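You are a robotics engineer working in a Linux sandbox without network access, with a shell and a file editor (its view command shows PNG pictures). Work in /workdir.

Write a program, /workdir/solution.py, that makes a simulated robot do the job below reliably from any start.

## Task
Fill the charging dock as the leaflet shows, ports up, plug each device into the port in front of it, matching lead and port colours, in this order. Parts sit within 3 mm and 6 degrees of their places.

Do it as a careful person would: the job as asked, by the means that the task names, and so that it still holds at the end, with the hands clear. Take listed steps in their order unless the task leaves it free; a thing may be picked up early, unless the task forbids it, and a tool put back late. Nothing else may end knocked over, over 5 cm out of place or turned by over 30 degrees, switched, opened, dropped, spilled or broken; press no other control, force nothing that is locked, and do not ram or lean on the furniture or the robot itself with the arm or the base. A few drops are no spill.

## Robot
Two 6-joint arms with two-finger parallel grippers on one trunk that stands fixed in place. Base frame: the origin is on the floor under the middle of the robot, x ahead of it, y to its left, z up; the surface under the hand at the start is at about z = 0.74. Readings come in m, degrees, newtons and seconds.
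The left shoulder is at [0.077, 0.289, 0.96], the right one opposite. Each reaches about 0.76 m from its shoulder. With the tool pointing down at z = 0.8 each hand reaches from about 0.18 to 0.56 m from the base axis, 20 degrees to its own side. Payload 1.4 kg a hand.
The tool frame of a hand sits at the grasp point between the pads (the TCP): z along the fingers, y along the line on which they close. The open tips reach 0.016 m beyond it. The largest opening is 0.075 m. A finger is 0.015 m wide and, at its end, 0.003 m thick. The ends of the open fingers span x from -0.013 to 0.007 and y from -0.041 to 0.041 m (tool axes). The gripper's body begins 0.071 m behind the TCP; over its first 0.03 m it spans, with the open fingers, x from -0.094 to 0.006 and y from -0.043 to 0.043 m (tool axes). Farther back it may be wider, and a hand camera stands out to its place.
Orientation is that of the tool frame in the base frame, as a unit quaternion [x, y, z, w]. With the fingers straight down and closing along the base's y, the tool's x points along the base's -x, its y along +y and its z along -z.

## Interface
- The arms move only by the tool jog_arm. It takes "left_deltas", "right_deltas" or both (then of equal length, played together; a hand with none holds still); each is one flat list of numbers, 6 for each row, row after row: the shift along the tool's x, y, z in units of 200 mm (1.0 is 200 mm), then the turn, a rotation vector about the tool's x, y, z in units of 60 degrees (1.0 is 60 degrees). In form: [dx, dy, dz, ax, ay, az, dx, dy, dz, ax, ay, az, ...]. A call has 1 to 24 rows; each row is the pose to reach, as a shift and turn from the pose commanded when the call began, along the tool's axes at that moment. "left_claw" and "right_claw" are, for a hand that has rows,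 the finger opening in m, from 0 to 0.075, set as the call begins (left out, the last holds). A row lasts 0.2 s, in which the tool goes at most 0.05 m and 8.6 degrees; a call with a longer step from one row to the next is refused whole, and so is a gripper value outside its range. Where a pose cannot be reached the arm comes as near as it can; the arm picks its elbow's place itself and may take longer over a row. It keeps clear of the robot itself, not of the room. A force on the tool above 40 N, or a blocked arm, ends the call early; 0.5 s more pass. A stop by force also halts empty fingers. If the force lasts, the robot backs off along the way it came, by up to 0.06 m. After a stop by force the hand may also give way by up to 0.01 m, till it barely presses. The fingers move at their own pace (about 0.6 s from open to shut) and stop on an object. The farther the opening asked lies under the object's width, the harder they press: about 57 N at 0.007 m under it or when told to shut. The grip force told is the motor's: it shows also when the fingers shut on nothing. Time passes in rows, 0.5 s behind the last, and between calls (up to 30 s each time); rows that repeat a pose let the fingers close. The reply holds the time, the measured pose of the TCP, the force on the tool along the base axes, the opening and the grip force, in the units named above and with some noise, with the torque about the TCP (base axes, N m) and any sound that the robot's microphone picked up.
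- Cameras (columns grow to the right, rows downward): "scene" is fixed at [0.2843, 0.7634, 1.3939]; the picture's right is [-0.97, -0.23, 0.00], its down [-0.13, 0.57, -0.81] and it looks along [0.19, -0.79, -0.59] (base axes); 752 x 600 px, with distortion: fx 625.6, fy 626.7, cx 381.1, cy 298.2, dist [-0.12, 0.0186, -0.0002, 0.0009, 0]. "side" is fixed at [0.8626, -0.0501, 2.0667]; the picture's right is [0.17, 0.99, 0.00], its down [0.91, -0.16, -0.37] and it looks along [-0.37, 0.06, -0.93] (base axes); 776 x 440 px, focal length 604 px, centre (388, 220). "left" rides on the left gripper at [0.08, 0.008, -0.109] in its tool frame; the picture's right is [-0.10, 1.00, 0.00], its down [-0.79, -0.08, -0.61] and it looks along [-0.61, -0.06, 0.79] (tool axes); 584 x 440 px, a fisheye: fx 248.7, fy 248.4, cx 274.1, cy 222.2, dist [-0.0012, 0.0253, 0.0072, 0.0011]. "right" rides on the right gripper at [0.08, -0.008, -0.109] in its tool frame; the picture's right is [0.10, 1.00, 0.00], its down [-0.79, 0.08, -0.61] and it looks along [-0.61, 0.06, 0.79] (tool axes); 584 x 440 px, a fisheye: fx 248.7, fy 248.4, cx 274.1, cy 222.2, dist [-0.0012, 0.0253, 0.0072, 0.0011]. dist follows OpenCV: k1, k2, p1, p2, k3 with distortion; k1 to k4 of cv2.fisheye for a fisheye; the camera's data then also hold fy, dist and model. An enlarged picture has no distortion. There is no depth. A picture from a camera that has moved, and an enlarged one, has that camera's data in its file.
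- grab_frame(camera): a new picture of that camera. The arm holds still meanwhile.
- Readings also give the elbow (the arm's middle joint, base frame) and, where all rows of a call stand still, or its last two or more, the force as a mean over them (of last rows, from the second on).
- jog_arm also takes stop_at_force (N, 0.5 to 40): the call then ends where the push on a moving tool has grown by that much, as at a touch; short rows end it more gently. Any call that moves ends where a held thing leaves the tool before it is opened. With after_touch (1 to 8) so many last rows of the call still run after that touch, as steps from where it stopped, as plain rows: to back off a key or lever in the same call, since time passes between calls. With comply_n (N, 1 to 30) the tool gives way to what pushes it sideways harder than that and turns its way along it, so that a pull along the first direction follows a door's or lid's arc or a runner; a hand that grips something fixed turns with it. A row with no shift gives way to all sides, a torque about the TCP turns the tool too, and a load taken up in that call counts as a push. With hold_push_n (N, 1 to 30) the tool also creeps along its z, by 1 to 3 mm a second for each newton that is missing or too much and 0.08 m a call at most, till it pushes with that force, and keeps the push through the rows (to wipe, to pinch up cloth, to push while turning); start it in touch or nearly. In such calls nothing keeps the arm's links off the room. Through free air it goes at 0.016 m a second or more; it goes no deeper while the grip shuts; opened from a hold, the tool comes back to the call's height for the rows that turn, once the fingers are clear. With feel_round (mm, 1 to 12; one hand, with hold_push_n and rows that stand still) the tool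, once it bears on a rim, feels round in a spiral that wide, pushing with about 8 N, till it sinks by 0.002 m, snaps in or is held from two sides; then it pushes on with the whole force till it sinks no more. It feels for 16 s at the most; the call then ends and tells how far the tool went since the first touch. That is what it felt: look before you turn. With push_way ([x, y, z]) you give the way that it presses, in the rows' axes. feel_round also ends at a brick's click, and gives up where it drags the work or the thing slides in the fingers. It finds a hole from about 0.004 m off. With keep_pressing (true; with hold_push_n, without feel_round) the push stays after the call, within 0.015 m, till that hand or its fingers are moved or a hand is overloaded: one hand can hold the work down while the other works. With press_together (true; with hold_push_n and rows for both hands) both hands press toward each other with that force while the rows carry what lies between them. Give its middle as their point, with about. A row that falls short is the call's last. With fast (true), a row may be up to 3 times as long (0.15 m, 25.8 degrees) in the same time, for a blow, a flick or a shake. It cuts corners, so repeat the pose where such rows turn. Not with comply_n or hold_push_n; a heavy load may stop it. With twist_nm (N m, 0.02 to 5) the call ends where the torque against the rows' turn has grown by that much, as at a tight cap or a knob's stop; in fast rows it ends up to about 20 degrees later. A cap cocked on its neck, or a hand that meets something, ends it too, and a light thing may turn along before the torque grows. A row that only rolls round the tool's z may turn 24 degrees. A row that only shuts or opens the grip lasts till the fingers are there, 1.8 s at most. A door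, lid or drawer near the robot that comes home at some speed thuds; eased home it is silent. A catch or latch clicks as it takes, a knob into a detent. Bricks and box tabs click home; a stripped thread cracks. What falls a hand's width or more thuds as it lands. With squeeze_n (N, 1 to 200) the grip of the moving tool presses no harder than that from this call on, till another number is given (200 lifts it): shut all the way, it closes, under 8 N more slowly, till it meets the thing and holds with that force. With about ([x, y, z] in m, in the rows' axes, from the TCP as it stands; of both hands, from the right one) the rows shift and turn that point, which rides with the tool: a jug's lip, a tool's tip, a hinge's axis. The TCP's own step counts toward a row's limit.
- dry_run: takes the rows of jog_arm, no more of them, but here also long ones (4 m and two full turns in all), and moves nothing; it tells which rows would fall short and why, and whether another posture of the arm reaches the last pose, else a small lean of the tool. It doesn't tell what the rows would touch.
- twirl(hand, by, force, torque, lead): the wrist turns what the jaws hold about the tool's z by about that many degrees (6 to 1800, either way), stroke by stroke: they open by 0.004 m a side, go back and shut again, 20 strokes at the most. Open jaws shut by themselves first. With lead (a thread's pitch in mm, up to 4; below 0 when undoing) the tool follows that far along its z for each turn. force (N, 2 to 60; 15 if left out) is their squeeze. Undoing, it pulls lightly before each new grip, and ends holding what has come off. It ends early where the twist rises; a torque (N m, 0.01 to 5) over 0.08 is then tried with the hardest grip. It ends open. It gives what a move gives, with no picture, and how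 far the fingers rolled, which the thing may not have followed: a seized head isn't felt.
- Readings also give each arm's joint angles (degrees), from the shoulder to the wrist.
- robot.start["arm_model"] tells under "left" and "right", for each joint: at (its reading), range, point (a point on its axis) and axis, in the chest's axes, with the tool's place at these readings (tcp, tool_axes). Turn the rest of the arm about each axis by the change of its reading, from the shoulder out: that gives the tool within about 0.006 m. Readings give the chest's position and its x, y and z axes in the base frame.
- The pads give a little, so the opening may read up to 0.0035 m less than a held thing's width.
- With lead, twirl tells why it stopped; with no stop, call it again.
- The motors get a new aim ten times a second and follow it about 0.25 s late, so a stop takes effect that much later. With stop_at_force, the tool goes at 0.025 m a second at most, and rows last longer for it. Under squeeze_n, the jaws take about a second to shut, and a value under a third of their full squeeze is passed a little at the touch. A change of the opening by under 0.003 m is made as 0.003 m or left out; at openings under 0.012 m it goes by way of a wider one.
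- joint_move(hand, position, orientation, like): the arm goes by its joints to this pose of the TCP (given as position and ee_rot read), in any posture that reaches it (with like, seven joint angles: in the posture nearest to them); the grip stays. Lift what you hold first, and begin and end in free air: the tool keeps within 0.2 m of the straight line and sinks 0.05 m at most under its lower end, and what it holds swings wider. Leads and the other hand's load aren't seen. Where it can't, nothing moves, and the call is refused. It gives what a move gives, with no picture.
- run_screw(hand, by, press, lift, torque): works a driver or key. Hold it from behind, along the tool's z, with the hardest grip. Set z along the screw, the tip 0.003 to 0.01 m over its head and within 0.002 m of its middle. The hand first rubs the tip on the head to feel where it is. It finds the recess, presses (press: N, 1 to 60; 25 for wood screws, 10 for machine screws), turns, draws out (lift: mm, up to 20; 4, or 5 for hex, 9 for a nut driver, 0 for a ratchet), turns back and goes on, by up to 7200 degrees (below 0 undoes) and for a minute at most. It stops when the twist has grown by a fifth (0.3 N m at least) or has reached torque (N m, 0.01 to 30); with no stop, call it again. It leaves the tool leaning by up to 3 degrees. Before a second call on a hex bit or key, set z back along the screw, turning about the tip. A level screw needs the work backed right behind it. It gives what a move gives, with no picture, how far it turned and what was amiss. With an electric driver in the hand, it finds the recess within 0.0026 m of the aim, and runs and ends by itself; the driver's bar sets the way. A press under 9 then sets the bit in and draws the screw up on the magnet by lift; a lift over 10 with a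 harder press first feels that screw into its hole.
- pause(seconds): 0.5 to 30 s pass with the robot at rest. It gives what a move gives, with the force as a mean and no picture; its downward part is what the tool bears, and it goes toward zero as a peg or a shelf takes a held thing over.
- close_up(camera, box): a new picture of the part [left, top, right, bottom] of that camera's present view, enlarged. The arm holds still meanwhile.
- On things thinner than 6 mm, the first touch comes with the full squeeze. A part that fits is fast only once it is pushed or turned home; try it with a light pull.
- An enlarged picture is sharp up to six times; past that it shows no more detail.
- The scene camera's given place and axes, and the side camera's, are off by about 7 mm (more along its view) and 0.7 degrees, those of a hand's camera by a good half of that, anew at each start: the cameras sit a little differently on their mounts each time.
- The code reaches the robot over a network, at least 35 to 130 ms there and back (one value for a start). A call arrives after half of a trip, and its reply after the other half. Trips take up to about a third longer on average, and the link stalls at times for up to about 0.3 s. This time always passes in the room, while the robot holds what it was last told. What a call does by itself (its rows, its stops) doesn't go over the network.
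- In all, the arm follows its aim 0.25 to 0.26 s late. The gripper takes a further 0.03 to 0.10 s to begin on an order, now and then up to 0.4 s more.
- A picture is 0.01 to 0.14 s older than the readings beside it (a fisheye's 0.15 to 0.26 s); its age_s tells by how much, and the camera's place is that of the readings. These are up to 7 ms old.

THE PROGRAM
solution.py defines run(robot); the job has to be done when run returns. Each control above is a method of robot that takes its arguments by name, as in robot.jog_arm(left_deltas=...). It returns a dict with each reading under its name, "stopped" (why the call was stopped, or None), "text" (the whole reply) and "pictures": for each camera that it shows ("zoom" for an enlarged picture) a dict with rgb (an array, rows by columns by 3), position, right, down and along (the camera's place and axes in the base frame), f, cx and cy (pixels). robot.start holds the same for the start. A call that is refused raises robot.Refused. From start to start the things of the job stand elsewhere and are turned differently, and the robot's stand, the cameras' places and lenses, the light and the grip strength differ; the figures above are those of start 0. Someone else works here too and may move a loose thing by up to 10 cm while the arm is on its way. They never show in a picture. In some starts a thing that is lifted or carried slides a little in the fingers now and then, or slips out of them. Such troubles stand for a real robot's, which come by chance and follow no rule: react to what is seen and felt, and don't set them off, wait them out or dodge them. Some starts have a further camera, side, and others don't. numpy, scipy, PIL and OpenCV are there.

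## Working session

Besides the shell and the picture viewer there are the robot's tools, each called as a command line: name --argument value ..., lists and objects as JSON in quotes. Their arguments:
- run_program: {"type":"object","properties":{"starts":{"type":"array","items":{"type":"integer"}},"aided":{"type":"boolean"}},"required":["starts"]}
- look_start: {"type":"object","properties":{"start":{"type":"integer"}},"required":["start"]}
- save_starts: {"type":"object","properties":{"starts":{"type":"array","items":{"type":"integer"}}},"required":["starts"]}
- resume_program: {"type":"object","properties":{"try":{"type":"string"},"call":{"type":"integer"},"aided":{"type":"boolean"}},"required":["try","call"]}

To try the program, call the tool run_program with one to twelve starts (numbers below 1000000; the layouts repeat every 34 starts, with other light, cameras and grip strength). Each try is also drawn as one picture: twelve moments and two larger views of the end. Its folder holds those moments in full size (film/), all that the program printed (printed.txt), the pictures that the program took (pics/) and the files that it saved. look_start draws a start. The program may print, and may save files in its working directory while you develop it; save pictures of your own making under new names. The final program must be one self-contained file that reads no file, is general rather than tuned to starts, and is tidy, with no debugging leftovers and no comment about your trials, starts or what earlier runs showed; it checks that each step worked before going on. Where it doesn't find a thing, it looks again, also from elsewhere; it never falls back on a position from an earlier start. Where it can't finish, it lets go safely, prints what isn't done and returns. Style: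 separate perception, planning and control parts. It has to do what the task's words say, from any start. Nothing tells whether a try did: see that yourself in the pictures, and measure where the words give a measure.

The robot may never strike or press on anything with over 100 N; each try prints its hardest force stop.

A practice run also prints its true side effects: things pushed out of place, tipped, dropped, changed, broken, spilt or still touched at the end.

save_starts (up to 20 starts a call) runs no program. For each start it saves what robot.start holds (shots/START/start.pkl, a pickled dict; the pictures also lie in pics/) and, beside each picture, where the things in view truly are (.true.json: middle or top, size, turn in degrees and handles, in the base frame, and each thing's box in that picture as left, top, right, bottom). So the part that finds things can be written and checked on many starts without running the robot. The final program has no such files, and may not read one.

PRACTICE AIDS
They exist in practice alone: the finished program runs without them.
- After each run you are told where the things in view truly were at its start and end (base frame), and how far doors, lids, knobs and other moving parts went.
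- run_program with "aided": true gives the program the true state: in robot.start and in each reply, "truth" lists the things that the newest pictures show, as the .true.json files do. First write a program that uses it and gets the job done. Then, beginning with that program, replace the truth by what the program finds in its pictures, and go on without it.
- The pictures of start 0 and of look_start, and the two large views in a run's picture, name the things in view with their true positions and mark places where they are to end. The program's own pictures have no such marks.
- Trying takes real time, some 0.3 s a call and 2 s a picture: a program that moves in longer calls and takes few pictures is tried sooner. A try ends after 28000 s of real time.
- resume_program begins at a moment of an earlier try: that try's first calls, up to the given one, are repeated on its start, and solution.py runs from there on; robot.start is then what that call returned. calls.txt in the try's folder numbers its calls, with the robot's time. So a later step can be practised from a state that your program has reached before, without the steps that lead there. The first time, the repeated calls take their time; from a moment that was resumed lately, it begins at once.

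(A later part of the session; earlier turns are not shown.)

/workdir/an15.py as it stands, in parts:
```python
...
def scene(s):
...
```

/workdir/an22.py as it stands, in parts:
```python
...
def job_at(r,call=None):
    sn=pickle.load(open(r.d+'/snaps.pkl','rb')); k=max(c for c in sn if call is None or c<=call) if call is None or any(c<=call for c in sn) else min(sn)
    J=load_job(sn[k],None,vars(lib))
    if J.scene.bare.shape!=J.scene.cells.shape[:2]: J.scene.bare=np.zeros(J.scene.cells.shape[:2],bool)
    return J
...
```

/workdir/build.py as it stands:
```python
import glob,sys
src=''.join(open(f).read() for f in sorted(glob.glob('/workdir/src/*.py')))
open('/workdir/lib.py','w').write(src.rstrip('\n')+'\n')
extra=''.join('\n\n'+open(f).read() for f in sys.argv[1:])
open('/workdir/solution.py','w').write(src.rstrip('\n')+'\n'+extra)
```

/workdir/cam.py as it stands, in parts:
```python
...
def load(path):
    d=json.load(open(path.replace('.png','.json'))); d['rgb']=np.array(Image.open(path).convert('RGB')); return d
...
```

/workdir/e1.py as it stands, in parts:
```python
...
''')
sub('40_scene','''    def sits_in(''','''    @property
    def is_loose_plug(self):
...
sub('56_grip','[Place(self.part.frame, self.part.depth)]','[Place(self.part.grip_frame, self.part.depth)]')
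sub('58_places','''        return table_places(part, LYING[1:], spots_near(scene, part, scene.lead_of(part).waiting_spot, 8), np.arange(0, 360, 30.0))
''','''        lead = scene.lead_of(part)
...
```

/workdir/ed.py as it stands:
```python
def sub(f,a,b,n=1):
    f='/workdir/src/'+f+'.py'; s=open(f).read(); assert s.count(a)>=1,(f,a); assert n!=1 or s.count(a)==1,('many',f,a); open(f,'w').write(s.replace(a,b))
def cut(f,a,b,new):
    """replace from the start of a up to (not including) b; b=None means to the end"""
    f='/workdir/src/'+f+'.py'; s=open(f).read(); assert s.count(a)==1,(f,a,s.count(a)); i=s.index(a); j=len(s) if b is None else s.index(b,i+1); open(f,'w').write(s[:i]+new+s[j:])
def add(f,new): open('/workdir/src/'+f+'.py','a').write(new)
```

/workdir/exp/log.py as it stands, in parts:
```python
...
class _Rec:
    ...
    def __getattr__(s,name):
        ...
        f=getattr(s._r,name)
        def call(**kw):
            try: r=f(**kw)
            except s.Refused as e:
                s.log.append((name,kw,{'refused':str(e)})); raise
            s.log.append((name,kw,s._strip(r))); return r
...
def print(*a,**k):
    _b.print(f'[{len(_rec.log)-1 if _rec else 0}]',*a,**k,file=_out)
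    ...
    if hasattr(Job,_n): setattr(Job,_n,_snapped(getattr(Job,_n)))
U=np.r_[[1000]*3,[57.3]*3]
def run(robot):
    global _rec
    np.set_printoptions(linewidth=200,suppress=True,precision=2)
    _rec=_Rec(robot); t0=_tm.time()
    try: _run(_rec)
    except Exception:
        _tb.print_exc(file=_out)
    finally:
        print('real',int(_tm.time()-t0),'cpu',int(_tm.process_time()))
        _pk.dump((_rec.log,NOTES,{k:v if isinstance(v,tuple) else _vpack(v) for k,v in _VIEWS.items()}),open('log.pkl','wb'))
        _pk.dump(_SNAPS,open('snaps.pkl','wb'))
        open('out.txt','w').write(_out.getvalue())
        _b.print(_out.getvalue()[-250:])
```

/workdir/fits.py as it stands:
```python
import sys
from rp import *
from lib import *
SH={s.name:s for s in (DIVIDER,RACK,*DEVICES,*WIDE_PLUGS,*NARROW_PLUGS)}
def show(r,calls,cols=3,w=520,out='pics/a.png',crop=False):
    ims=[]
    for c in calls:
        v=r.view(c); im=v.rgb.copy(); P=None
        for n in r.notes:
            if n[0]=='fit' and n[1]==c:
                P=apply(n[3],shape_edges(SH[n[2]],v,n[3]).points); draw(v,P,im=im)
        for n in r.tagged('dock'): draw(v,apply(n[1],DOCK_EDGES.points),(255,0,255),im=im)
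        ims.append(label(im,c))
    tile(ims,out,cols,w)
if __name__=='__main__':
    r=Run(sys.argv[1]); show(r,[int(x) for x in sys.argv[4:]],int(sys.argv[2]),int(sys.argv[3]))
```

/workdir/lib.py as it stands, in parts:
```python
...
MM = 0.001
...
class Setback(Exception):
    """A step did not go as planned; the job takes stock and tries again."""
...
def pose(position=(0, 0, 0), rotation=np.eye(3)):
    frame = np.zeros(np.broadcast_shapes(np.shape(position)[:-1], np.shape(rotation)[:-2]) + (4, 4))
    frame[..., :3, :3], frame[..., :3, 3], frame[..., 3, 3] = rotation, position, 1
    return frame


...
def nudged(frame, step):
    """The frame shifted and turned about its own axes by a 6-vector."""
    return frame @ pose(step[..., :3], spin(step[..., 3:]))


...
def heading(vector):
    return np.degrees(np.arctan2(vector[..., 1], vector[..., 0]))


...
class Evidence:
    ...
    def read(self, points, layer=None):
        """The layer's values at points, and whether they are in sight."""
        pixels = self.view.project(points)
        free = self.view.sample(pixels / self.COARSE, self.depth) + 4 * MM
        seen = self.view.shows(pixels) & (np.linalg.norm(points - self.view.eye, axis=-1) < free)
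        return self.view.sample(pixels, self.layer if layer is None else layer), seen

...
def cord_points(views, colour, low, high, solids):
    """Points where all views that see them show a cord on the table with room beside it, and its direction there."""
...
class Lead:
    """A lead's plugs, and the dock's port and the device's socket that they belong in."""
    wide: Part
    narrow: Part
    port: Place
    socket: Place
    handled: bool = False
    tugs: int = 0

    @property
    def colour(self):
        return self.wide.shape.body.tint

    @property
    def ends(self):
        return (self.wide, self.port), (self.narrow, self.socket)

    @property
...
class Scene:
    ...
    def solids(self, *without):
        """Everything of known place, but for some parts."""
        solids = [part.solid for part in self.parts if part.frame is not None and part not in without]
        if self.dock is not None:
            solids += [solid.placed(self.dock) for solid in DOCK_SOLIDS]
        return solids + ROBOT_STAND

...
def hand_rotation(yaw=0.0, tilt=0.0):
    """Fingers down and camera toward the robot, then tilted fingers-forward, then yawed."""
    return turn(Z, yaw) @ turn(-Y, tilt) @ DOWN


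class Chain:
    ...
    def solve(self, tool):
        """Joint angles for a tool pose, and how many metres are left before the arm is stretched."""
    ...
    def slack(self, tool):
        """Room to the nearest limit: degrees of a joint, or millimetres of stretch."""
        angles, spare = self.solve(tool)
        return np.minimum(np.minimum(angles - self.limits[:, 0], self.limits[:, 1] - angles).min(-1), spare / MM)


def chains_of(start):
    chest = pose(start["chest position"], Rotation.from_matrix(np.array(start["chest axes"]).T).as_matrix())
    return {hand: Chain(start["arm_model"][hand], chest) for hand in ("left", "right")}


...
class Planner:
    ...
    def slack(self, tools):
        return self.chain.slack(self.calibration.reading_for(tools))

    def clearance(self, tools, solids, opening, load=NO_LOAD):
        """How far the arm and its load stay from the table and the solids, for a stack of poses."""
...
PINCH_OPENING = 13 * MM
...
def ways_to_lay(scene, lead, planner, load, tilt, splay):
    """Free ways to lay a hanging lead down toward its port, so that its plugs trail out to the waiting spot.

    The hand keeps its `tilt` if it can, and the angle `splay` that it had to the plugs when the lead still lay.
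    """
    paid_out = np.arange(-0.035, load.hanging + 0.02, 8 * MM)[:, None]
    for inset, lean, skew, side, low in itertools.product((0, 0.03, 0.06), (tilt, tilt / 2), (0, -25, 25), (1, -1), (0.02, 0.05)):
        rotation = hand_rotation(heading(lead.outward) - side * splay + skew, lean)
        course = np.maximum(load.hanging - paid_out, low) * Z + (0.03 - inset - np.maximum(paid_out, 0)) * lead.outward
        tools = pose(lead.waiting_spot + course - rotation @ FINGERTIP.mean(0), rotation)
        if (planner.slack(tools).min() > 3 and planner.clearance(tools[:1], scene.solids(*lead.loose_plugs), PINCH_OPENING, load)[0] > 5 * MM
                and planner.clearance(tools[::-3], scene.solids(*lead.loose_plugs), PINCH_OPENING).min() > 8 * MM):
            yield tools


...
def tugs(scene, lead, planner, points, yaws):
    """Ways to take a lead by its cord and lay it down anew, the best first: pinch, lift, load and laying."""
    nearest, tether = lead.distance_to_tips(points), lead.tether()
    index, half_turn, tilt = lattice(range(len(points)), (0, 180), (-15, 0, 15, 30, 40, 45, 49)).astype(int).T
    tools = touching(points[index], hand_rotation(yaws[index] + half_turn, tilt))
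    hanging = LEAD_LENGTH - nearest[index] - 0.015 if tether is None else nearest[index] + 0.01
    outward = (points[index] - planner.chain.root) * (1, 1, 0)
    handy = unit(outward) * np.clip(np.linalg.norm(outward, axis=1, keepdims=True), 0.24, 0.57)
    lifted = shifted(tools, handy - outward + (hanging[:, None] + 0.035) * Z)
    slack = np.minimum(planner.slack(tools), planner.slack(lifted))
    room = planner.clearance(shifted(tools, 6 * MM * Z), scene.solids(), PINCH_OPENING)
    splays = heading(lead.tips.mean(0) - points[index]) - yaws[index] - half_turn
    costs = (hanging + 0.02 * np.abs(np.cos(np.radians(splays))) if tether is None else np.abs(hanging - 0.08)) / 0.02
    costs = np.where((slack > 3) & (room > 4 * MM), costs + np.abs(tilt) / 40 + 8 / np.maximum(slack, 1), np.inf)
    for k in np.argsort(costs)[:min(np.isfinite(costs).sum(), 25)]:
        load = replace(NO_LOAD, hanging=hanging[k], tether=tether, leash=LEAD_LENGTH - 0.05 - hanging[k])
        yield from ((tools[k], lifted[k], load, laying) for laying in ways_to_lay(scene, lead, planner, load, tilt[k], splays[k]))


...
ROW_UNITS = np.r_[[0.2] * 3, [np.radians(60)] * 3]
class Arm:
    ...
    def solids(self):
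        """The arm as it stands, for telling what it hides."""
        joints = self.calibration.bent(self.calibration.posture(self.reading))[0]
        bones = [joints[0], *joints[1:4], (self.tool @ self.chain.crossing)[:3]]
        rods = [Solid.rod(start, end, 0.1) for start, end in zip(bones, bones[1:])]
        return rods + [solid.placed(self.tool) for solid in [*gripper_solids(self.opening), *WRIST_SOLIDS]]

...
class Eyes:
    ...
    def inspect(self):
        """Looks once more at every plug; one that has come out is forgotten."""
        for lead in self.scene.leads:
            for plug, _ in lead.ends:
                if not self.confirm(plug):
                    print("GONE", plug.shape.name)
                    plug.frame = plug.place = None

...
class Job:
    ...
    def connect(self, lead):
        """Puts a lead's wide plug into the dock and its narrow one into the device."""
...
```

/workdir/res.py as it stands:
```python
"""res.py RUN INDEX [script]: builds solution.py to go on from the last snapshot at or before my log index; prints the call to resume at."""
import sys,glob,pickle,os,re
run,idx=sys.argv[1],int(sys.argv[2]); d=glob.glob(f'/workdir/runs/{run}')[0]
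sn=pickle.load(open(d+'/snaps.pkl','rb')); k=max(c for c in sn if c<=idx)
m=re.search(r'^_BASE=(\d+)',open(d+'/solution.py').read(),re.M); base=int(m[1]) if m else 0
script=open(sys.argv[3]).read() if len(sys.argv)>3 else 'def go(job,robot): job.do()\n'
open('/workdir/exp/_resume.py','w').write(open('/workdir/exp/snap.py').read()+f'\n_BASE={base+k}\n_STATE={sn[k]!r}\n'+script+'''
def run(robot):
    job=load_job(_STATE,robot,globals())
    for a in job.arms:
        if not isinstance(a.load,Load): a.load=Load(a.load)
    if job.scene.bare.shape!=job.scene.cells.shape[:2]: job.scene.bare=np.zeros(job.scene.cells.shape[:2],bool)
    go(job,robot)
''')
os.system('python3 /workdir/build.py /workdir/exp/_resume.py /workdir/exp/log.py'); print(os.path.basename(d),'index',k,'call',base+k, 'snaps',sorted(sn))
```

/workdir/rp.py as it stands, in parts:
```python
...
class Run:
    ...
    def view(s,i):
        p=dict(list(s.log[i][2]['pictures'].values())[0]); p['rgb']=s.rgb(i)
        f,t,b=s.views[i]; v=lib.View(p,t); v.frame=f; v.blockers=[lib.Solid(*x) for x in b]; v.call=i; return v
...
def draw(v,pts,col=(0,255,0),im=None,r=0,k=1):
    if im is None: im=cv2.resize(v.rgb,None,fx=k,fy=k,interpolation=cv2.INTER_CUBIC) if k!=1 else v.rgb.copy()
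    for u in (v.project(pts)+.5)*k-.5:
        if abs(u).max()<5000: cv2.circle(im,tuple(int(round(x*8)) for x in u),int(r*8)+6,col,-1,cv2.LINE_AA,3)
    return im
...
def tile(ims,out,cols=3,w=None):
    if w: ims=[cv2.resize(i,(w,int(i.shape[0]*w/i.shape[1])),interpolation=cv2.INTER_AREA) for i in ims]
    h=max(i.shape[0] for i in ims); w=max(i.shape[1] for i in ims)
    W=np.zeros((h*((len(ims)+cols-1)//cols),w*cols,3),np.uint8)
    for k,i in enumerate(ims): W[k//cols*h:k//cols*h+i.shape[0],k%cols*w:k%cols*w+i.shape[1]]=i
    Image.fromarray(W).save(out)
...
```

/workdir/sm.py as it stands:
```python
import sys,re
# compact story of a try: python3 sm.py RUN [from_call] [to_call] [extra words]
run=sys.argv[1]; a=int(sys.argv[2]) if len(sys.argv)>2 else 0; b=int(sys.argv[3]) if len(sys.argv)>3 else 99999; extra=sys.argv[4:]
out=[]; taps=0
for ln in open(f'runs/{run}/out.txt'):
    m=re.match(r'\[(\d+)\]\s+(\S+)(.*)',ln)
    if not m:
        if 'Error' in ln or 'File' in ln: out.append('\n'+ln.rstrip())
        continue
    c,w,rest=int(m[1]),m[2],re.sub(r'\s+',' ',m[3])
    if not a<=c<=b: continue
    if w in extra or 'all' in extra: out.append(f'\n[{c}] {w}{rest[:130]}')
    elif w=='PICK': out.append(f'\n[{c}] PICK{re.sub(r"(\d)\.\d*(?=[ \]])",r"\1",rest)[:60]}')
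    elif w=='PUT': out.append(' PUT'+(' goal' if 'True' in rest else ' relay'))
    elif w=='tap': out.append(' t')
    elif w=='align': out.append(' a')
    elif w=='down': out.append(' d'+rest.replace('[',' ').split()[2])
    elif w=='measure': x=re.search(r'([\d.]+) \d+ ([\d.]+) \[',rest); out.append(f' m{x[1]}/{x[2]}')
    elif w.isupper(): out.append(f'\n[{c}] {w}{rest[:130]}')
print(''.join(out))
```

```bash
cd /workdir && python3 - <<'E'
from ed import *
sub('58_places','''    for inset, lean, skew, side, low in itertools.product((0, 0.03, 0.06), (tilt, tilt / 2), (0, -25, 25), (1, -1), (0.02, 0.05)):
''','''    options = (0, 0.03, 0.06, 0.09), (0, -25, 25, -50, 50, -75, 75), (tilt, tilt / 2, -20, 20), (1, -1), (0.02, 0.05)
    for inset, skew, lean, side, low in itertools.product(*options):
''')
sub('58_places','min(np.isfinite(costs).sum(), 25)','min(np.isfinite(costs).sum(), 12)')
sub('58_places','''        if (planner.slack(tools).min() > 3 and planner.clearance(tools[:1], scene.solids(*lead.loose_plugs), PINCH_OPENING, load)[0] > 5 * MM
                and planner.clearance(tools[::-3], scene.solids(*lead.loose_plugs), PINCH_OPENING).min() > 8 * MM):''','''        if (planner.slack(tools[::-3]).min() > 3 and planner.slack(tools[0]) > 3
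                and planner.clearance(tools[:1], solids, PINCH_OPENING, load)[0] > 5 * MM
                and planner.clearance(tools[::-3], solids, PINCH_OPENING).min() > 8 * MM):''')
sub('58_places','''    paid_out = np.arange(-0.035, load.hanging + 0.02, 8 * MM)[:, None]
''','''    paid_out, solids = np.arange(-0.035, load.hanging + 0.02, 8 * MM)[:, None], scene.solids(*lead.loose_plugs)
''')
E
python3 build.py exp/log.py
cat > an33.py <<'E'
exec(open('an30.py').read().split("    for p in S.plugs: p.frame=None")[0]+"    print(s,*out,int(time.time()-t0),flush=True)")
E
(python3 an33.py $(seq 0 16) > /tmp/a & python3 an33.py $(seq 17 33) > /tmp/b; wait; cat /tmp/a /tmp/b)
```

```text
0 red [75  0] h0.20 lay[-83  20] in0 z2 white [  0 -40] h0.19 lay[-44 -20] in0 z2 0
1 red [-30   0] h0.19 lay[130   0] in0 z2 white [-30 -40] h0.19 lay[138 -20] in0 z2 0
2 red [-60   0] h0.19 lay[107   0] in0 z2 white [  0 -40] h0.19 lay[-54 -20] in0 z2 0
3 red [60 15] h0.21 lay[-82  15] in0 z2 white [-30 -30] h0.19 lay[-41 -15] in0 z2 0
4 red [-60   0] h0.19 lay[95  0] in0 z2 white [-30 -45] h0.19 lay[-62 -22] in0 z2 0
5 red [-15 -15] h0.19 lay[-58 -15] in0 z2 white [-30 -49] h0.19 lay[100  20] in0 z2 0
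6 red [-15 -15] h0.19 lay[-48 -15] in0 z2 white [-15 -40] h0.19 lay[-68 -20] in0 z2 0
7 red [-15   0] h0.19 lay[130   0] in0 z2 white [  0 -49] h0.19 lay[-53 -25] in0 z2 0
8 red [-45 -15] h0.19 lay[-38 -15] in0 z2 white RAKE 0
9 red [-15 -15] h0.19 lay[-38 -15] in0 z2 white [-15 -40] h0.19 lay[-47 -20] in0 z2 0
10 red [ 30 -15] h0.19 lay[134 -15] in0 z2 white [  0 -40] h0.19 lay[134 -20] in0 z2 0
11 red [ 30 -15] h0.19 lay[138 -15] in0 z2 white [  0 -40] h0.19 lay[134 -20] in0 z2 0
12 red [-30   0] h0.19 lay[119   0] in0 z2 white [-45 -45] h0.19 lay[-51 -22] in0 z2 0
13 red [  0 -15] h0.19 lay[-46 -15] in0 z2 white [-15 -49] h0.19 lay[-38 -20] in0 z2 0
14 red [ 15 -15] h0.19 lay[124 -15] in0 z2 white [-15 -49] h0.19 lay[111  20] in0 z2 0
15 red [-15 -15] h0.19 lay[116 -15] in0 z2 white [-15 -49] h0.19 lay[102 -25] in0 z2 0
16 red [ 30 -30] h0.19 lay[-51 -15] in0 z2 white [-15 -30] h0.19 lay[-37 -15] in0 z2 0
17 red [-15   0] h0.19 lay[127   0] in0 z2 white [-30 -45] h0.19 lay[102 -22] in0 z2 0
18 red [15  0] h0.19 lay[130   0] in0 z2 white [-45 -45] h0.19 lay[125 -22] in0 z2 0
19 red [15  0] h0.19 lay[-79   0] in0 z2 white [  0 -45] h0.19 lay[-65 -22] in0 z2 0
20 red [-75  15] h0.19 lay[91  8] in0 z2 white [  0 -40] h0.19 lay[133 -20] in0 z2 0
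21 red [-15 -15] h0.19 lay[128 -15] in0 z2 white [-15 -40] h0.19 lay[128 -20] in0 z2 0
22 red [-75   0] h0.19 lay[99  0] in0 z2 white [-30 -30] h0.19 lay[-37 -15] in0 z2 0
23 red [-30 -15] h0.19 lay[100 -15] in0 z2 white [-15 -40] h0.19 lay[-39 -20] in0 z2 0
24 red [-30 -15] h0.19 lay[124 -15] in0 z2 white [  0 -49] h0.19 lay[125 -25] in0 z2 0
25 red [-15   0] h0.19 lay[130   0] in0 z2 white [  0 -45] h0.19 lay[-42  20] in0 z5 0
26 red [  0 -15] h0.19 lay[-41 -15] in0 z2 white [-15 -49] h0.19 lay[97 20] in0 z2 0
27 red [60  0] h0.21 lay[-75   0] in0 z2 white [-15 -49] h0.19 lay[-56 -25] in0 z2 0
28 red [-15 -15] h0.19 lay[130 -15] in0 z2 white RAKE 0
29 red [ 15 -15] h0.19 lay[-45 -15] in0 z2 white [ 15 -45] h0.19 lay[-44 -22] in0 z2 0
30 red [ 30 -15] h0.19 lay[136 -15] in0 z2 white [-30 -40] h0.19 lay[135 -20] in0 z2 0
31 red [-30   0] h0.19 lay[128   0] in0 z2 white [-30 -40] h0.19 lay[-71 -40] in0 z2 0
32 red [ 15 -15] h0.19 lay[125 -15] in0 z2 white [-15 -45] h0.19 lay[-41 -20] in0 z2 0
33 red [-75   0] h0.19 lay[94  0] in0 z2 white [ 30 -45] h0.19 lay[-44  20] in0 z5 0
```

```bash
cd /workdir && python3 - <<'E'
from ed import *
sub('58_places','''    options = (0, 0.03, 0.06, 0.09), (0, -25, 25, -50, 50, -75, 75), (tilt, tilt / 2, -20, 20), (1, -1), (0.02, 0.05)
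    for inset, skew, lean, side, low in itertools.product(*options):
        rotation = hand_rotation(heading(lead.outward) - side * splay + skew, lean)
''','''    options = np.array(list(itertools.product((0, 0.03, 0.06, 0.09), range(-75, 76, 25), (0, -20, 20, -40), (0, 1), (0.02, 0.05))))
    for inset, skew, lean, mirrored, low in options[np.argsort(np.abs(options) @ (60, 0.04, 0.05, 0.3, 20))]:
        rotation = hand_rotation(heading(lead.outward) + (splay if mirrored else -splay) + skew, tilt + lean)
''')
sub('40_scene','''    tugs: int = 0
''','''    tugs: int = 0
    attempts: int = 0
''')
sub('90_job','''        for lead in self.scene.leads:
            self.connect(lead)
''','''        for lead in sorted(self.scene.leads, key=lambda lead: lead.attempts // 2):
            lead.attempts += 1
            self.connect(lead)
''')
s=open('exp/log.py').read()
s=s.replace("        def call(**kw):\n","        def call(**kw):\n            if _tm.time()-_T0>_LIMIT: raise KeyboardInterrupt\n")
s=s.replace("U=np.r_[[1000]*3,[57.3]*3]\n","""U=np.r_[[1000]*3,[57.3]*3]
_T0=_tm.time(); _LIMIT=2100
_work=Job.work
def _w(self):
    try: _work(self)
    except Setback: raise
    except Exception:
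        _tb.print_exc(file=_out); raise Setback('BUG')
Job.work=_w
""").replace("    except Exception:\n        _tb.print_exc(file=_out)\n    finally","    except BaseException:\n        _tb.print_exc(limit=-3,file=_out)\n    finally")
open('exp/log.py','w').write(s)
E
python3 build.py exp/log.py; python3 an33.py 0 5 14 25 26 33; tail -22 exp/log.py
```

```text
0 red [75  0] h0.20 lay[-58   0] in0 z2 white [  0 -40] h0.19 lay[-44 -20] in0 z2 0
5 red [-15 -15] h0.19 lay[-58 -15] in0 z2 white [-30 -49] h0.19 lay[100  -9] in0 z2 0
14 red [ 15 -15] h0.19 lay[124 -15] in0 z2 white [-15 -49] h0.19 lay[111  -9] in0 z2 0
25 red [-15   0] h0.19 lay[130   0] in0 z2 white [  0 -45] h0.19 lay[130  -5] in0 z2 0
26 red [  0 -15] h0.19 lay[-41 -15] in0 z2 white [-15 -49] h0.19 lay[-9 -9] in0 z2 0
33 red [-75   0] h0.19 lay[94  0] in0 z2 white [ 30 -45] h0.19 lay[132  -5] in0 z2 0
U=np.r_[[1000]*3,[57.3]*3]
_T0=_tm.time(); _LIMIT=2100
_work=Job.work
def _w(self):
    try: _work(self)
    except Setback: raise
    except Exception:
        _tb.print_exc(file=_out); raise Setback('BUG')
Job.work=_w
def run(robot):
    global _rec
    np.set_printoptions(linewidth=200,suppress=True,precision=2)
    _rec=_Rec(robot); t0=_tm.time()
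    try: _run(_rec)
    except BaseException:
        _tb.print_exc(limit=-3,file=_out)
    finally:
        print('real',int(_tm.time()-t0),'cpu',int(_tm.process_time()))
        _pk.dump((_rec.log,NOTES,{k:v if isinstance(v,tuple) else _vpack(v) for k,v in _VIEWS.items()}),open('log.pkl','wb'))
        _pk.dump(_SNAPS,open('snaps.pkl','wb'))
        open('out.txt','w').write(_out.getvalue())
        _b.print(_out.getvalue()[-250:])
```

```bash
cd /workdir && sed -i 's/_LIMIT=2100/_LIMIT=840/' exp/log.py && python3 res.py 018_start20 421
```

```text
018_start20 index 421 call 421 snaps [66, 74, 86, 95, 108, 116, 157, 165, 193, 200, 213, 224, 238, 246, 258, 265, 285, 294, 308, 338, 366, 394, 401, 421]
```

resume_program --try "018_start20" --call 421

```text
start 20: the program ran to its end; ended at 1112 s after 187 calls; force stops 0; side effects: none; picture: runs/020_start20/film.png
truly, at the start (base frame, m): dock divider middle [0.424, 0.295, 0.775], turned -118.0 degrees; dock divider middle [0.408, 0.263, 0.775], turned -118.0 degrees; dock divider middle [0.391, 0.231, 0.775], turned -118.0 degrees; dock divider middle [0.374, 0.199, 0.775], turned -118.0 degrees; dock divider middle [0.358, 0.167, 0.775], turned -118.0 degrees; small phone middle [0.341, 0.135, 0.807], turned -118.0 degrees; big battery pack middle [0.553, 0.284, 0.792], turned 154.0 degrees; slim battery pack middle [0.558, 0.49, 0.786], turned -166.0 degrees; pocket speaker middle [0.652, 0.027, 0.78], turned 17.0 degrees; short red lead middle [0.257, -0.26, 0.742]; wide red plug middle [0.286, -0.163, 0.744], turned -27.0 degrees; narrow red plug middle [0.319, -0.181, 0.744], turned -27.0 degrees; short white lead middle [0.666, -0.224, 0.742]; wide white plug middle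 [0.646, -0.124, 0.744], turned 1.0 degrees; narrow white plug middle [0.684, -0.125, 0.744], turned 1.0 degrees; short blue lead middle [0.465, -0.346, 0.742]
truly, at the end (base frame, m): dock divider middle [0.502, -0.113, 0.79], turned -90.0 degrees; dock divider middle [0.502, -0.056, 0.79], turned -90.0 degrees; dock divider middle [0.502, 0.0, 0.79], turned -90.0 degrees; dock divider middle [0.502, 0.056, 0.79], turned -91.0 degrees; dock divider middle [0.502, 0.112, 0.79], turned 90.0 degrees; small phone middle [0.503, 0.084, 0.816], turned -90.0 degrees; big battery pack middle [0.502, 0.028, 0.806], turned 90.0 degrees; slim battery pack middle [0.502, -0.029, 0.8], turned 90.0 degrees; pocket speaker middle [0.502, -0.085, 0.794], turned -90.0 degrees; short red lead middle [0.384, -0.091, 0.775]; wide red plug middle [0.38, -0.123, 0.747], turned 96.0 degrees; narrow red plug middle [0.302, -0.039, 0.746], turned 81.0 degrees; short white lead middle [0.663, -0.224, 0.742]; wide white plug middle [0.644, -0.125, 0.744], turned -5.0 degrees; narrow white plug middle [0.684, -0.126, 0.744], turned 4.0 degrees; short blue lead middle [0.465, -0.346, 0.742]
0
[184]   lifted 0.0
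[186] SETBACK the fingers missed the white lead
[187] Not in place: wide red plug, narrow red plug, wide white plug, narrow white plug, wide blue plug, narrow blue plug, wide yellow plug, narrow yellow plug
[187] real 415 cpu 56
```

```bash
cd /workdir && python3 sm.py 020_start20 0 9999 dip press plug spot pinched lifted laid touch gripped | cut -c1-150 | head -90
```

```text
[20] PICK phone 5 left [-26 -20 0 ] 0.016 m0.67/1.0
[25] gripped 12.9 10.0 [-2. 0.9 0.4] PUT goal a a t d-0.71 m0.83/0.97
[54] spot red [ 316.25 -176.25 744. ]
[58] plug wide red plug 1.68 [ 290.58 -141.64 744.5 ] [-0.47 -0.88 0. ] -1.0
[58] plug narrow red plug 1.64 [ 323.02 -159.64 743.75] [-0.45 -0.9 0. ] -1.0
[58] HANDY red 18.8 0
[64] TUG 25 [ 258.9 -294.16 756.52] [ 60. -15. 0.] 0.21418609353068468
[68] touch [-0.08 -0.97 -1.77] [-3.6 -0.1 26.6]
[69] pinched 1.5
[70] lifted 1.1
[75] laid 1.1
[83] spot red [263.75 -30. 744. ]
[88] plug narrow red plug 1.64 [243.39 -42.48 743.75] [0.8 0.61 0. ] -1.0
[88] spot red [267.5 -86.25 744. ]
[92] plug wide red plug 1.6 [ 243.15 -102.9 748.1 ] [0.79 0.61 0. ] 0.87
[92] HANDY red 8.0 1
[92] PICK wide red plug 8 left [37 37 0 ] 0.016 m0.82/1.0
[101] gripped 15.9 16.8 [-2.8 2.3 2.9] PUT goal a a
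[114] dip [ 3.4 1.89 0.29 0.55 -6.33 0.76] [-4.5 3.5 8.6]
[117] SETBACK the wide red plug is not in the hand as it should be PUT goal
[122] SETBACK the wide red plug is not in the hand as it should be
[123] ASIDE wide red plug 1.5 [ 337.91 -183.99 731.34]
[140] spot white [ 642.5 -120. 747.75]
[144] plug wide white plug 1.26 [ 644.23 -100.64 747.22] [ 0.04 -1. 0.02] -0.94
[144] plug narrow white plug 1.14 [ 683.25 -102.79 746.45] [ 0.02 -1. 0. ] -0.0
[144] HANDY white inf 0
[150] TUG 29 [ 660.69 -288.11 755.73] [ 0. -40. 0.] 0.1788238539300338
[154] touch [-0.57 0.6 -0.37] [-4.6 0. 9.2]
[155] pinched 0.0
[156] lifted 0.0
[158] SETBACK the fingers missed the white lead
[169] spot white [ 642.5 -120. 744. ]
[173] plug narrow white plug 1.28 [ 682.73 -105.12 746.47] [ 0.05 -1. 0. ] -0.87
[173] plug wide white plug 1.19 [ 646.22 -102.36 748.1 ] [-0. -1. 0.] 0.87
[173] HANDY white inf 1
[179] TUG 27 [ 658.87 -288.11 755.73] [ 0. -40. 0.] 0.18101531193989873
[182] touch [-0.67 -0.08 -0.43] [-9.7 0.2 7.7]
[183] pinched 0.0
[184] lifted 0.0
[186] SETBACK the fingers missed the white lead
```

View /workdir/runs/020_start20/film.png

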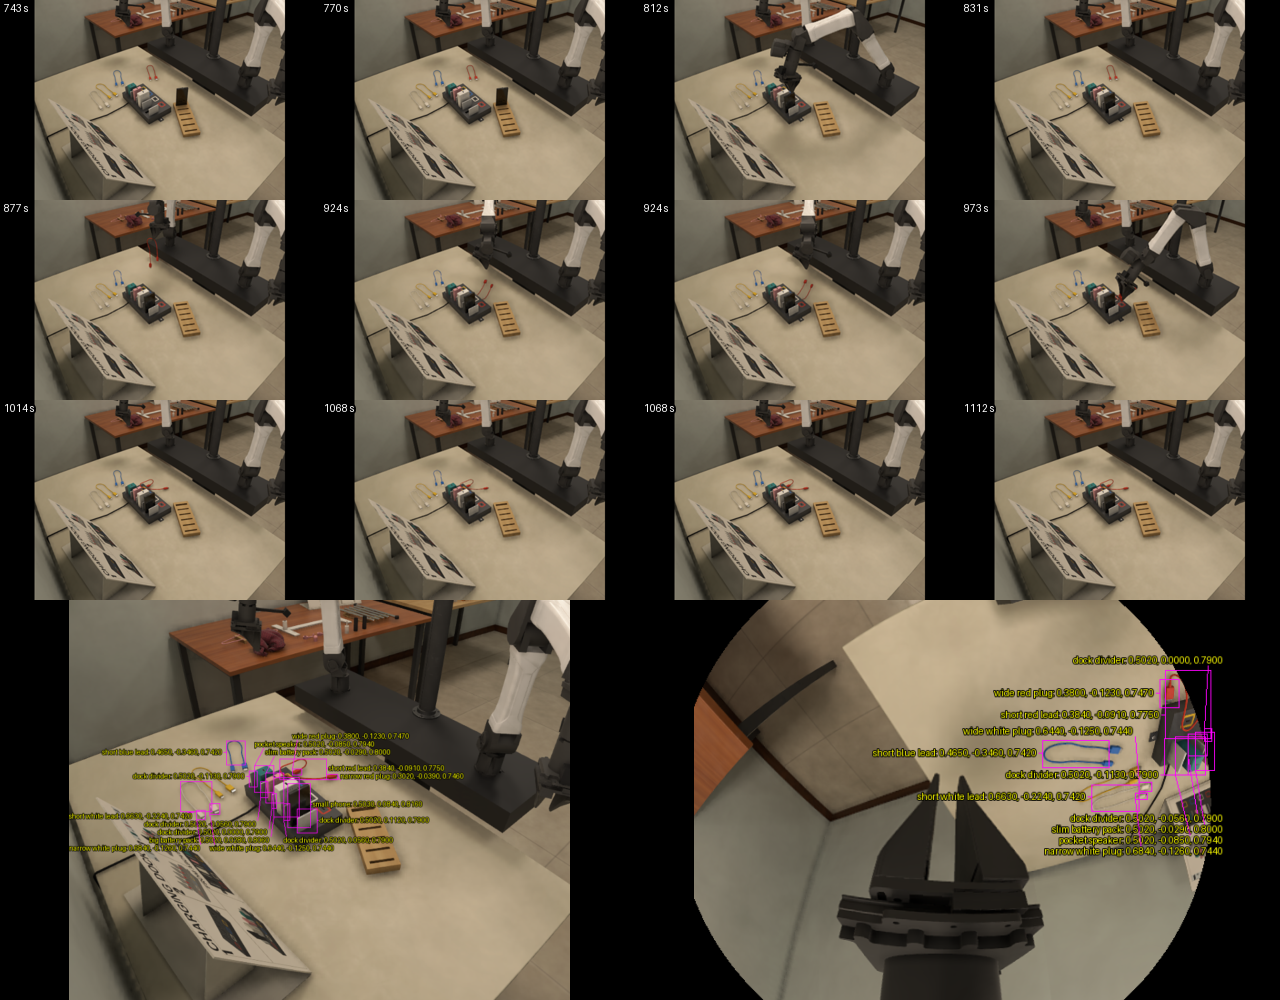

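```bash
cd /workdir && python3 sm.py 020_start20 101 123 all | cut -c1-150; python3 - <<'E'
from fits import *
r=Run('020_start20'); ks=sorted(k for k in r.files if 101<k<123); print(ks); show(r,ks,4,380)
E
```

```text
[101] gripped 15.9 16.8 [-2.8 2.3 2.9]
[102] PUT 0.7 True [430.63 90.92 767.3 ]
[107] anchor 0.72 99 [ 0.49 1.29 -0.1 0.36 0.02 0.32]
[108] anchor 0.69 138 [ 0.01 0.2 0.18 -0.03 -0.01 0.02]
[108] gauge wide red plug 2 0.6 133 0.12 [ 0.34 -0.08 -1.01 -0.31 1.16 0.21]
[108] align [ 1.11 -0.55 6.35 -0.49 1.15 -0.07]
[110] anchor 0.7 103 [-0.32 -0.47 0.01 0.01 -0.04 -0.12]
[111] anchor 0.69 131 [ 0.02 0.22 0.18 -0.06 -0.01 0.03]
[111] gauge wide red plug 2 0.62 135 0.02 [-0.21 0.05 0.01 0.07 0.07 0.09]
[111] align [ 1.95 1.98 0.74 0.24 -0.11 0.3 ]
[113] anchor 0.71 92 [-0.76 0.23 -1.38 -0.07 0.29 -0.01]
[114] anchor 0.66 120 [ 0.04 0.26 0.19 -0.03 -0.01 0.01]
[114] gauge wide red plug 2 0.72 150 0.17 [ 1.09 -0.04 0.37 0.01 -5.64 0.58]
[114] dip [ 3.4 1.89 0.29 0.55 -6.33 0.76] [-4.5 3.5 8.6]
[116] anchor 0.73 95 [ 1.33 0.05 1.74 0.11 -0.3 0.08]
[117] anchor 0.69 135 [ 0.01 0.2 0.17 -0.03 -0.02 0.01]
[117] gauge wide red plug 2 0.56 129 0.27 [-0.4 0.01 -0.27 -0.04 2.84 -0.07]
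[117] SETBACK the wide red plug is not in the hand as it should be
[118] PUT 0.6 True [430.63 90.92 767.3 ]
[121] anchor 0.69 86 [-0.01 0.05 -0.48 0.1 0.04 -0.01]
[122] anchor 0.68 136 [ 0.03 0.23 0.22 -0.03 -0.01 0.02]
[122] gauge wide red plug 2 0.59 136 0.3 [-0.25 -0. -0.25 0.2 2.76 0.04]
[122] SETBACK the wide red plug is not in the hand as it should be
[123] ASIDE wide red plug 1.5 [ 337.91 -183.99 731.34]
[107, 108, 110, 111, 113, 114, 116, 117, 121, 122]
```

View /workdir/pics/a.png

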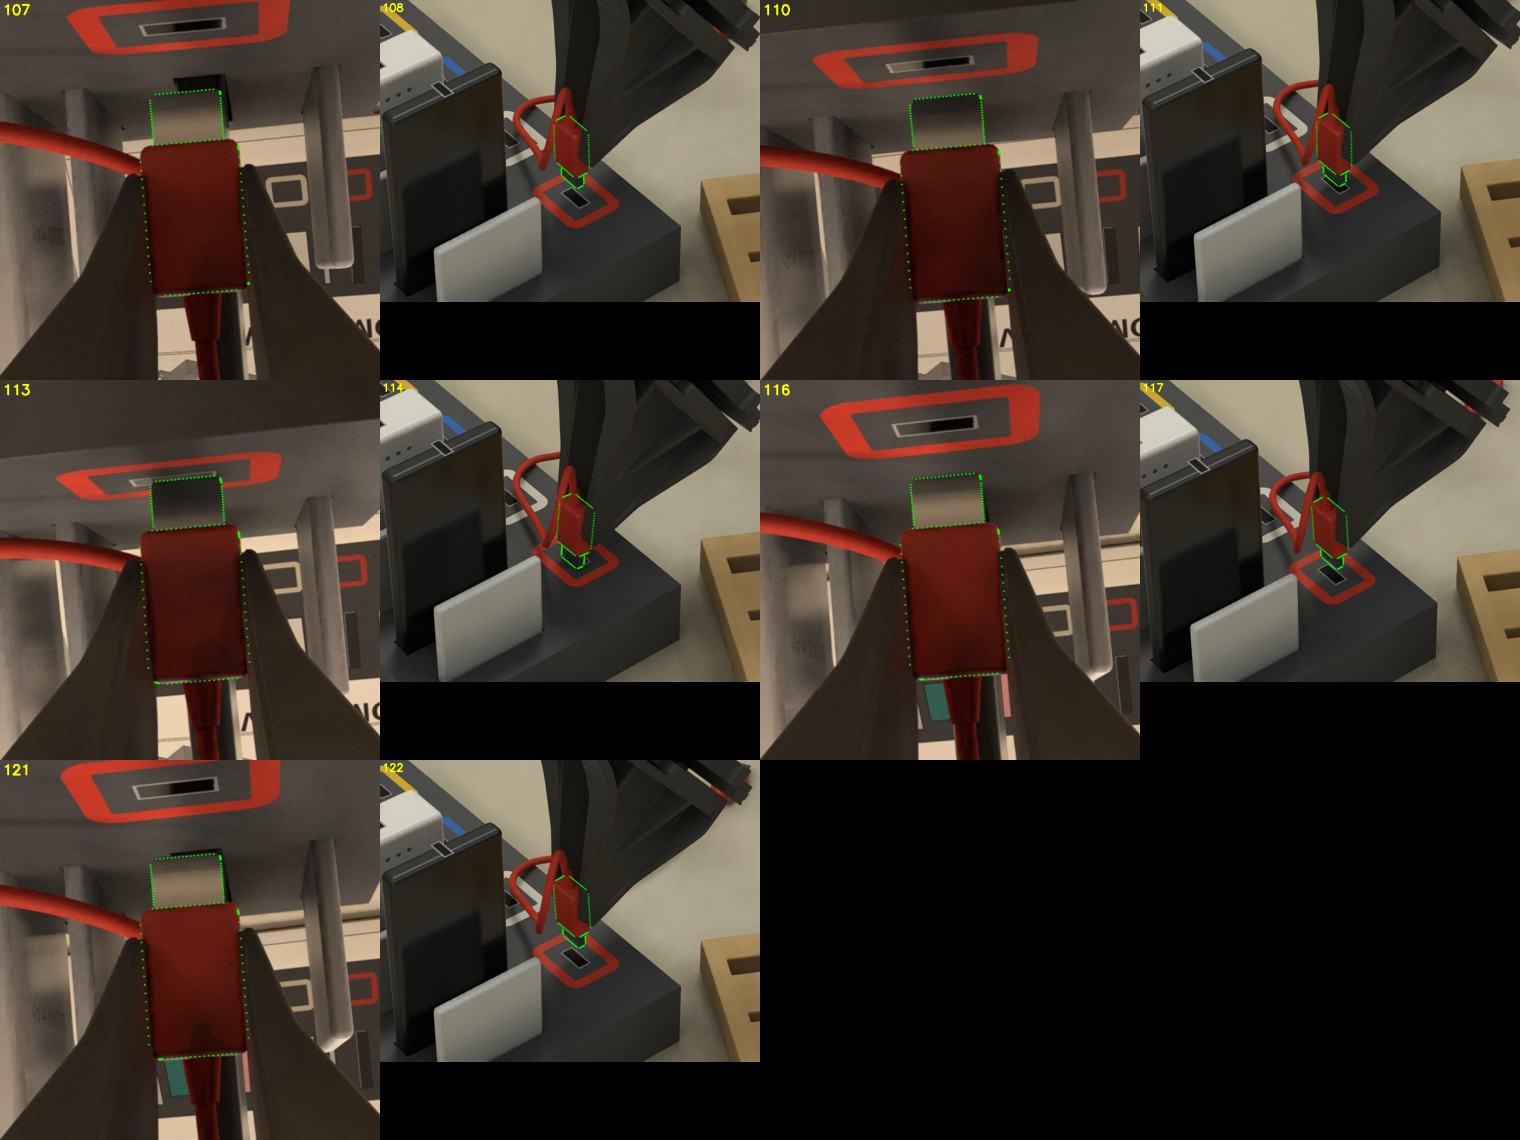

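```bash
cd /workdir && cat > an34.py <<'E'
from rp import *
from lib import *
for run in ('018_start20','018_start8','018_start1'):
  r=Run(run); st=r.log[0][2]; C=chains_of(st)
  for h in C:
    P=lambda rep: pose(rep[h+'_position'],Rotation.from_quat(rep[h+'_ee_rot']).as_matrix())
    cmd=P(st); prev=cmd; L=[];M=[]; base=None
    for n,kw,rep in r.log[1:]:
        if n!='jog_arm' or h+'_deltas' not in kw or 'refused' in rep: continue
        rows=nudged(cmd,np.reshape(kw[h+'_deltas'],(-1,6))*ROW_UNITS); q=C[h].solve(np.concatenate([cmd[None],rows]))[0]; cmd=rows[-1]
        if rep['stopped'] or 'out of reach' in rep['text']: cmd=P(rep); continue
        if rep[h+'_width']<.012 or np.linalg.norm(rep[h+'_ft_force'])>7: continue
        d=q[-1]-q[max(len(q)-5,0)]; mono=np.abs(np.abs(d)-np.abs(np.diff(q[-5:],axis=0)).sum(0))<.02
        L.append(q[-1]-C[h].solve(P(rep))[0]); M.append(np.where(mono&(np.abs(d)>1),np.sign(d),np.where(mono,9,0)))
    L,M=np.array(L),np.array(M)
    print(run,h,len(L))
    f=lambda j,s:(f'{np.median(L[M[:,j]==s,j]):5.2f}±{L[M[:,j]==s,j].std():.2f}' if (M[:,j]==s).sum()>2 else '     -    ')
    for s in (1,-1,0): print('  ',s,*[f(j,s) for j in range(6)])
E
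python3 an34.py
```

```text
018_start20 left 119
   1  0.05±0.13  0.01±0.23  0.05±0.31  0.19±0.35  0.15±0.20  0.03±0.16
   -1 -0.01±0.10 -0.14±0.20 -0.17±0.51 -0.11±0.29 -0.25±0.15 -0.22±0.16
   0 -0.01±0.05 -0.10±0.12 -0.10±0.19 -0.03±0.15 -0.11±0.18 -0.12±0.08
018_start20 right 64
   1  0.02±0.06  0.14±0.18  0.03±0.16  0.14±0.25  0.11±0.17  0.14±0.15
   -1 -0.04±0.10 -0.08±0.15 -0.14±0.36 -0.04±0.39 -0.26±0.13 -0.16±0.16
   0  0.05±0.06 -0.09±0.15 -0.06±0.29 -0.16±0.45  0.03±0.18 -0.02±0.14
018_start8 left 89
   1  0.04±0.09  0.03±0.19  0.11±0.41  0.03±0.27  0.15±0.13  0.32±0.14
   -1  0.08±0.18 -0.15±0.25 -0.13±0.38 -0.25±0.27 -0.06±0.15 -0.11±0.24
   0  0.06±0.06 -0.01±0.06 -0.03±0.18 -0.05±0.23  0.07±0.11  0.06±0.09
018_start8 right 87
   1  0.03±0.13  0.23±0.34 -0.16±0.42  0.18±0.44  0.14±0.18  0.16±0.19
   -1 -0.06±0.14  0.09±0.23 -0.24±0.58 -0.07±0.48 -0.12±0.17 -0.17±0.18
   0 -0.01±0.05 -0.04±0.12 -0.13±0.29  0.03±0.22  0.08±0.22 -0.05±0.10
018_start1 left 33
   1  0.06±0.05  0.02±0.32 -0.04±0.48  0.25±0.14  0.31±0.07  0.27±0.17
   -1  0.21±0.23  0.12±0.30 -0.10±0.65  0.10±0.37 -0.09±0.18 -0.05±0.29
   0  0.15±0.08 -0.04±0.10  0.11±0.16 -0.12±0.19  0.25±0.18  0.12±0.08
018_start1 right 22
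   1 -0.01±0.21  0.24±0.26  0.00±0.49  0.33±0.24  0.01±0.19  0.15±0.23
   -1 -0.05±0.14 -0.05±0.17 -0.35±0.48 -0.04±0.25 -0.24±0.14 -0.08±0.17
   0      -          -          -          -          -          -    
```

```bash
cd /workdir && cat > an35.py <<'E'
from an22 import *
r=Run('020_start20'); J=job_at(r,144); ks=sorted(k for k in r.files if 144<k<151); print(ks)
views=[r.view(k) for k in ks]; l=J.scene.leads[1]
m=np.array([.665,-.22,.74]); pts,yaws=cord_points(views,'white',m-.13,m+.13,J.scene.solids())
ims=[]
for v in views:
    im=draw(v,pts,r=1); draw(v,np.array([[.670,-.288,.742]]),(255,0,0),im=im,r=2); ims.append(im); print(v.eye)
tile(ims,'pics/a.png',3,500); print(np.c_[pts[:,:2]*1000,yaws][pts[:,1]<-.26])
E
python3 an35.py
```

```text
[146, 148, 150]
[ 0.5  -0.16  0.99]
[ 0.57 -0.37  0.99]
[ 0.48 -0.3   1.  ]
[[ 645. -265.  105.]
 [ 646. -268.  105.]
 [ 650. -278.  120.]
 [ 658. -286.  150.]
 [ 662. -288.  165.]
 [ 666. -288.    0.]
 [ 672. -287.   15.]
 [ 676. -285.   30.]
 [ 680. -282.   45.]
 [ 683. -278.   60.]
 [ 685. -274.   75.]
 [ 686. -267.   90.]]
```

View /workdir/pics/a.png

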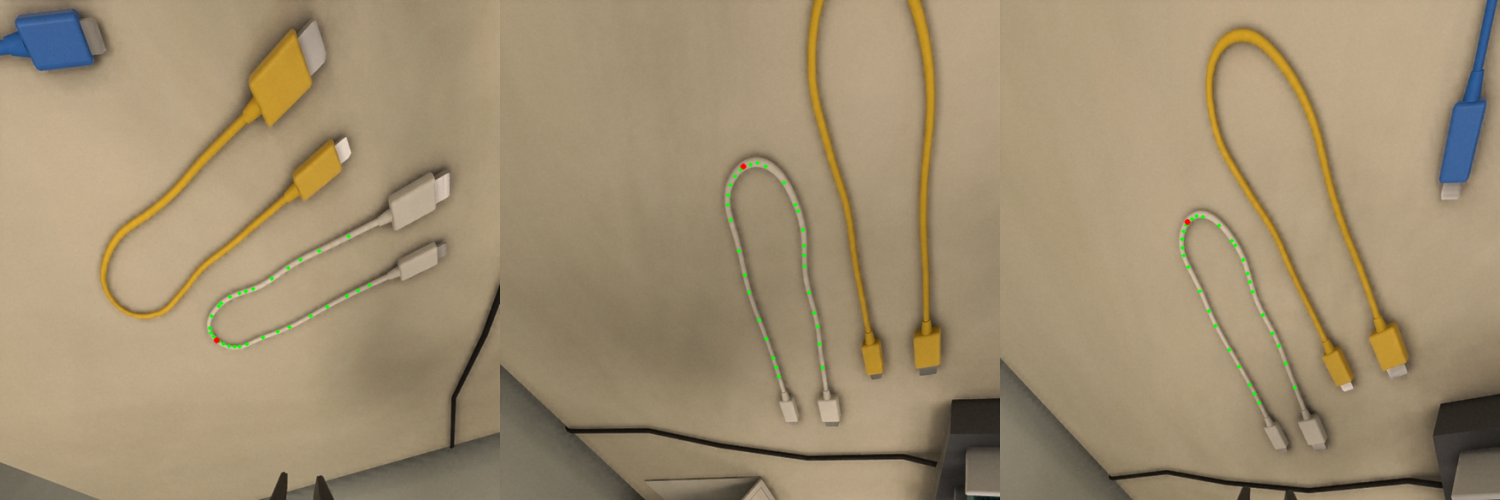

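```bash
cd /workdir && python3 - <<'E'
from rp import *
for run,ks in (('020_start20',(68,69,70,153,154,155,156,182,183,184)),('019_start20',(88,165,166,167,316,384,389))):
    r=Run(run)
    for k in ks:
        n,kw,rep=r.log[k]; print(run[:3],k,rep['t'],rep['right_width'],rep['right_finger_force'],rep['right_ft_force'],rep['right_position'],kw.get('right_claw'))
E
ls runs/020_start20/pics | tail -3; grep -n "^15[0-9]\|^57[0-9]" runs/020_start20/calls.txt | cut -c1-150 | head -5
```

```text
020 68 865.4 0.0126 0.0 [-3.6, -0.1, 26.6] [0.2597, -0.3032, 0.7564] None
020 69 867.0 0.0015 57.1 [-0.1, 0.2, 26.4] [0.2599, -0.303, 0.7564] 0.0
020 70 868.7 0.0011 56.9 [0.4, 0.6, -1.8] [0.2596, -0.3028, 0.7787] None
020 153 1047.3 0.0133 0.0 [-3.9, 0.1, 1.1] [0.6629, -0.2932, 0.77] None
020 154 1049.1 0.0133 0.0 [-4.6, 0.0, 9.2] [0.6624, -0.2926, 0.7599] None
020 155 1050.7 0.0 42.1 [-6.0, -0.6, 7.9] [0.6631, -0.2933, 0.76] 0.0
020 156 1052.4 0.0 42.1 [-7.7, 1.2, -0.4] [0.6626, -0.294, 0.779] None
020 182 1101.6 0.0129 0.0 [-9.7, 0.2, 7.7] [0.6605, -0.2933, 0.7598] None
020 183 1103.2 0.0 44.1 [-7.5, 0.1, 6.2] [0.6607, -0.2935, 0.7601] 0.0
020 184 1104.9 0.0 44.9 [-0.3, 0.3, -1.3] [0.6606, -0.2932, 0.7789] None
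019 88 901.2 0.0015 56.9 [2.3, 1.1, 14.5] [0.2409, -0.3219, 0.7549] 0.0
019 165 1070.0 0.0241 0.0 [-0.6, 1.1, -0.3] [0.243, -0.5336, 0.9944] None
019 166 1071.8 0.0241 0.0 [-0.3, 0.8, 0.6] [0.243, -0.5336, 0.9944] None
019 167 1073.5 0.0241 0.0 [0.4, 1.5, 0.3] [0.243, -0.5336, 0.9944] None
019 316 1405.2 0.0 40.3 [-0.9, -0.2, 2.7] [0.3631, 0.0694, 0.7688] 0.0
019 384 1528.7 0.0011 57.0 [-1.4, -2.8, 6.2] [0.2901, 0.082, 0.7595] 0.0
019 389 1548.6 0.0004 57.8 [-2.6, -4.3, -0.6] [0.2972, 0.0873, 0.7749] None
650_zoom.png
652_zoom.json
652_zoom.png
150:150 280.4 s jog_arm
151:151 280.5 s close_up
152:152 284.0 s jog_arm
153:153 286.2 s jog_arm
154:154 287.2 s jog_arm
```

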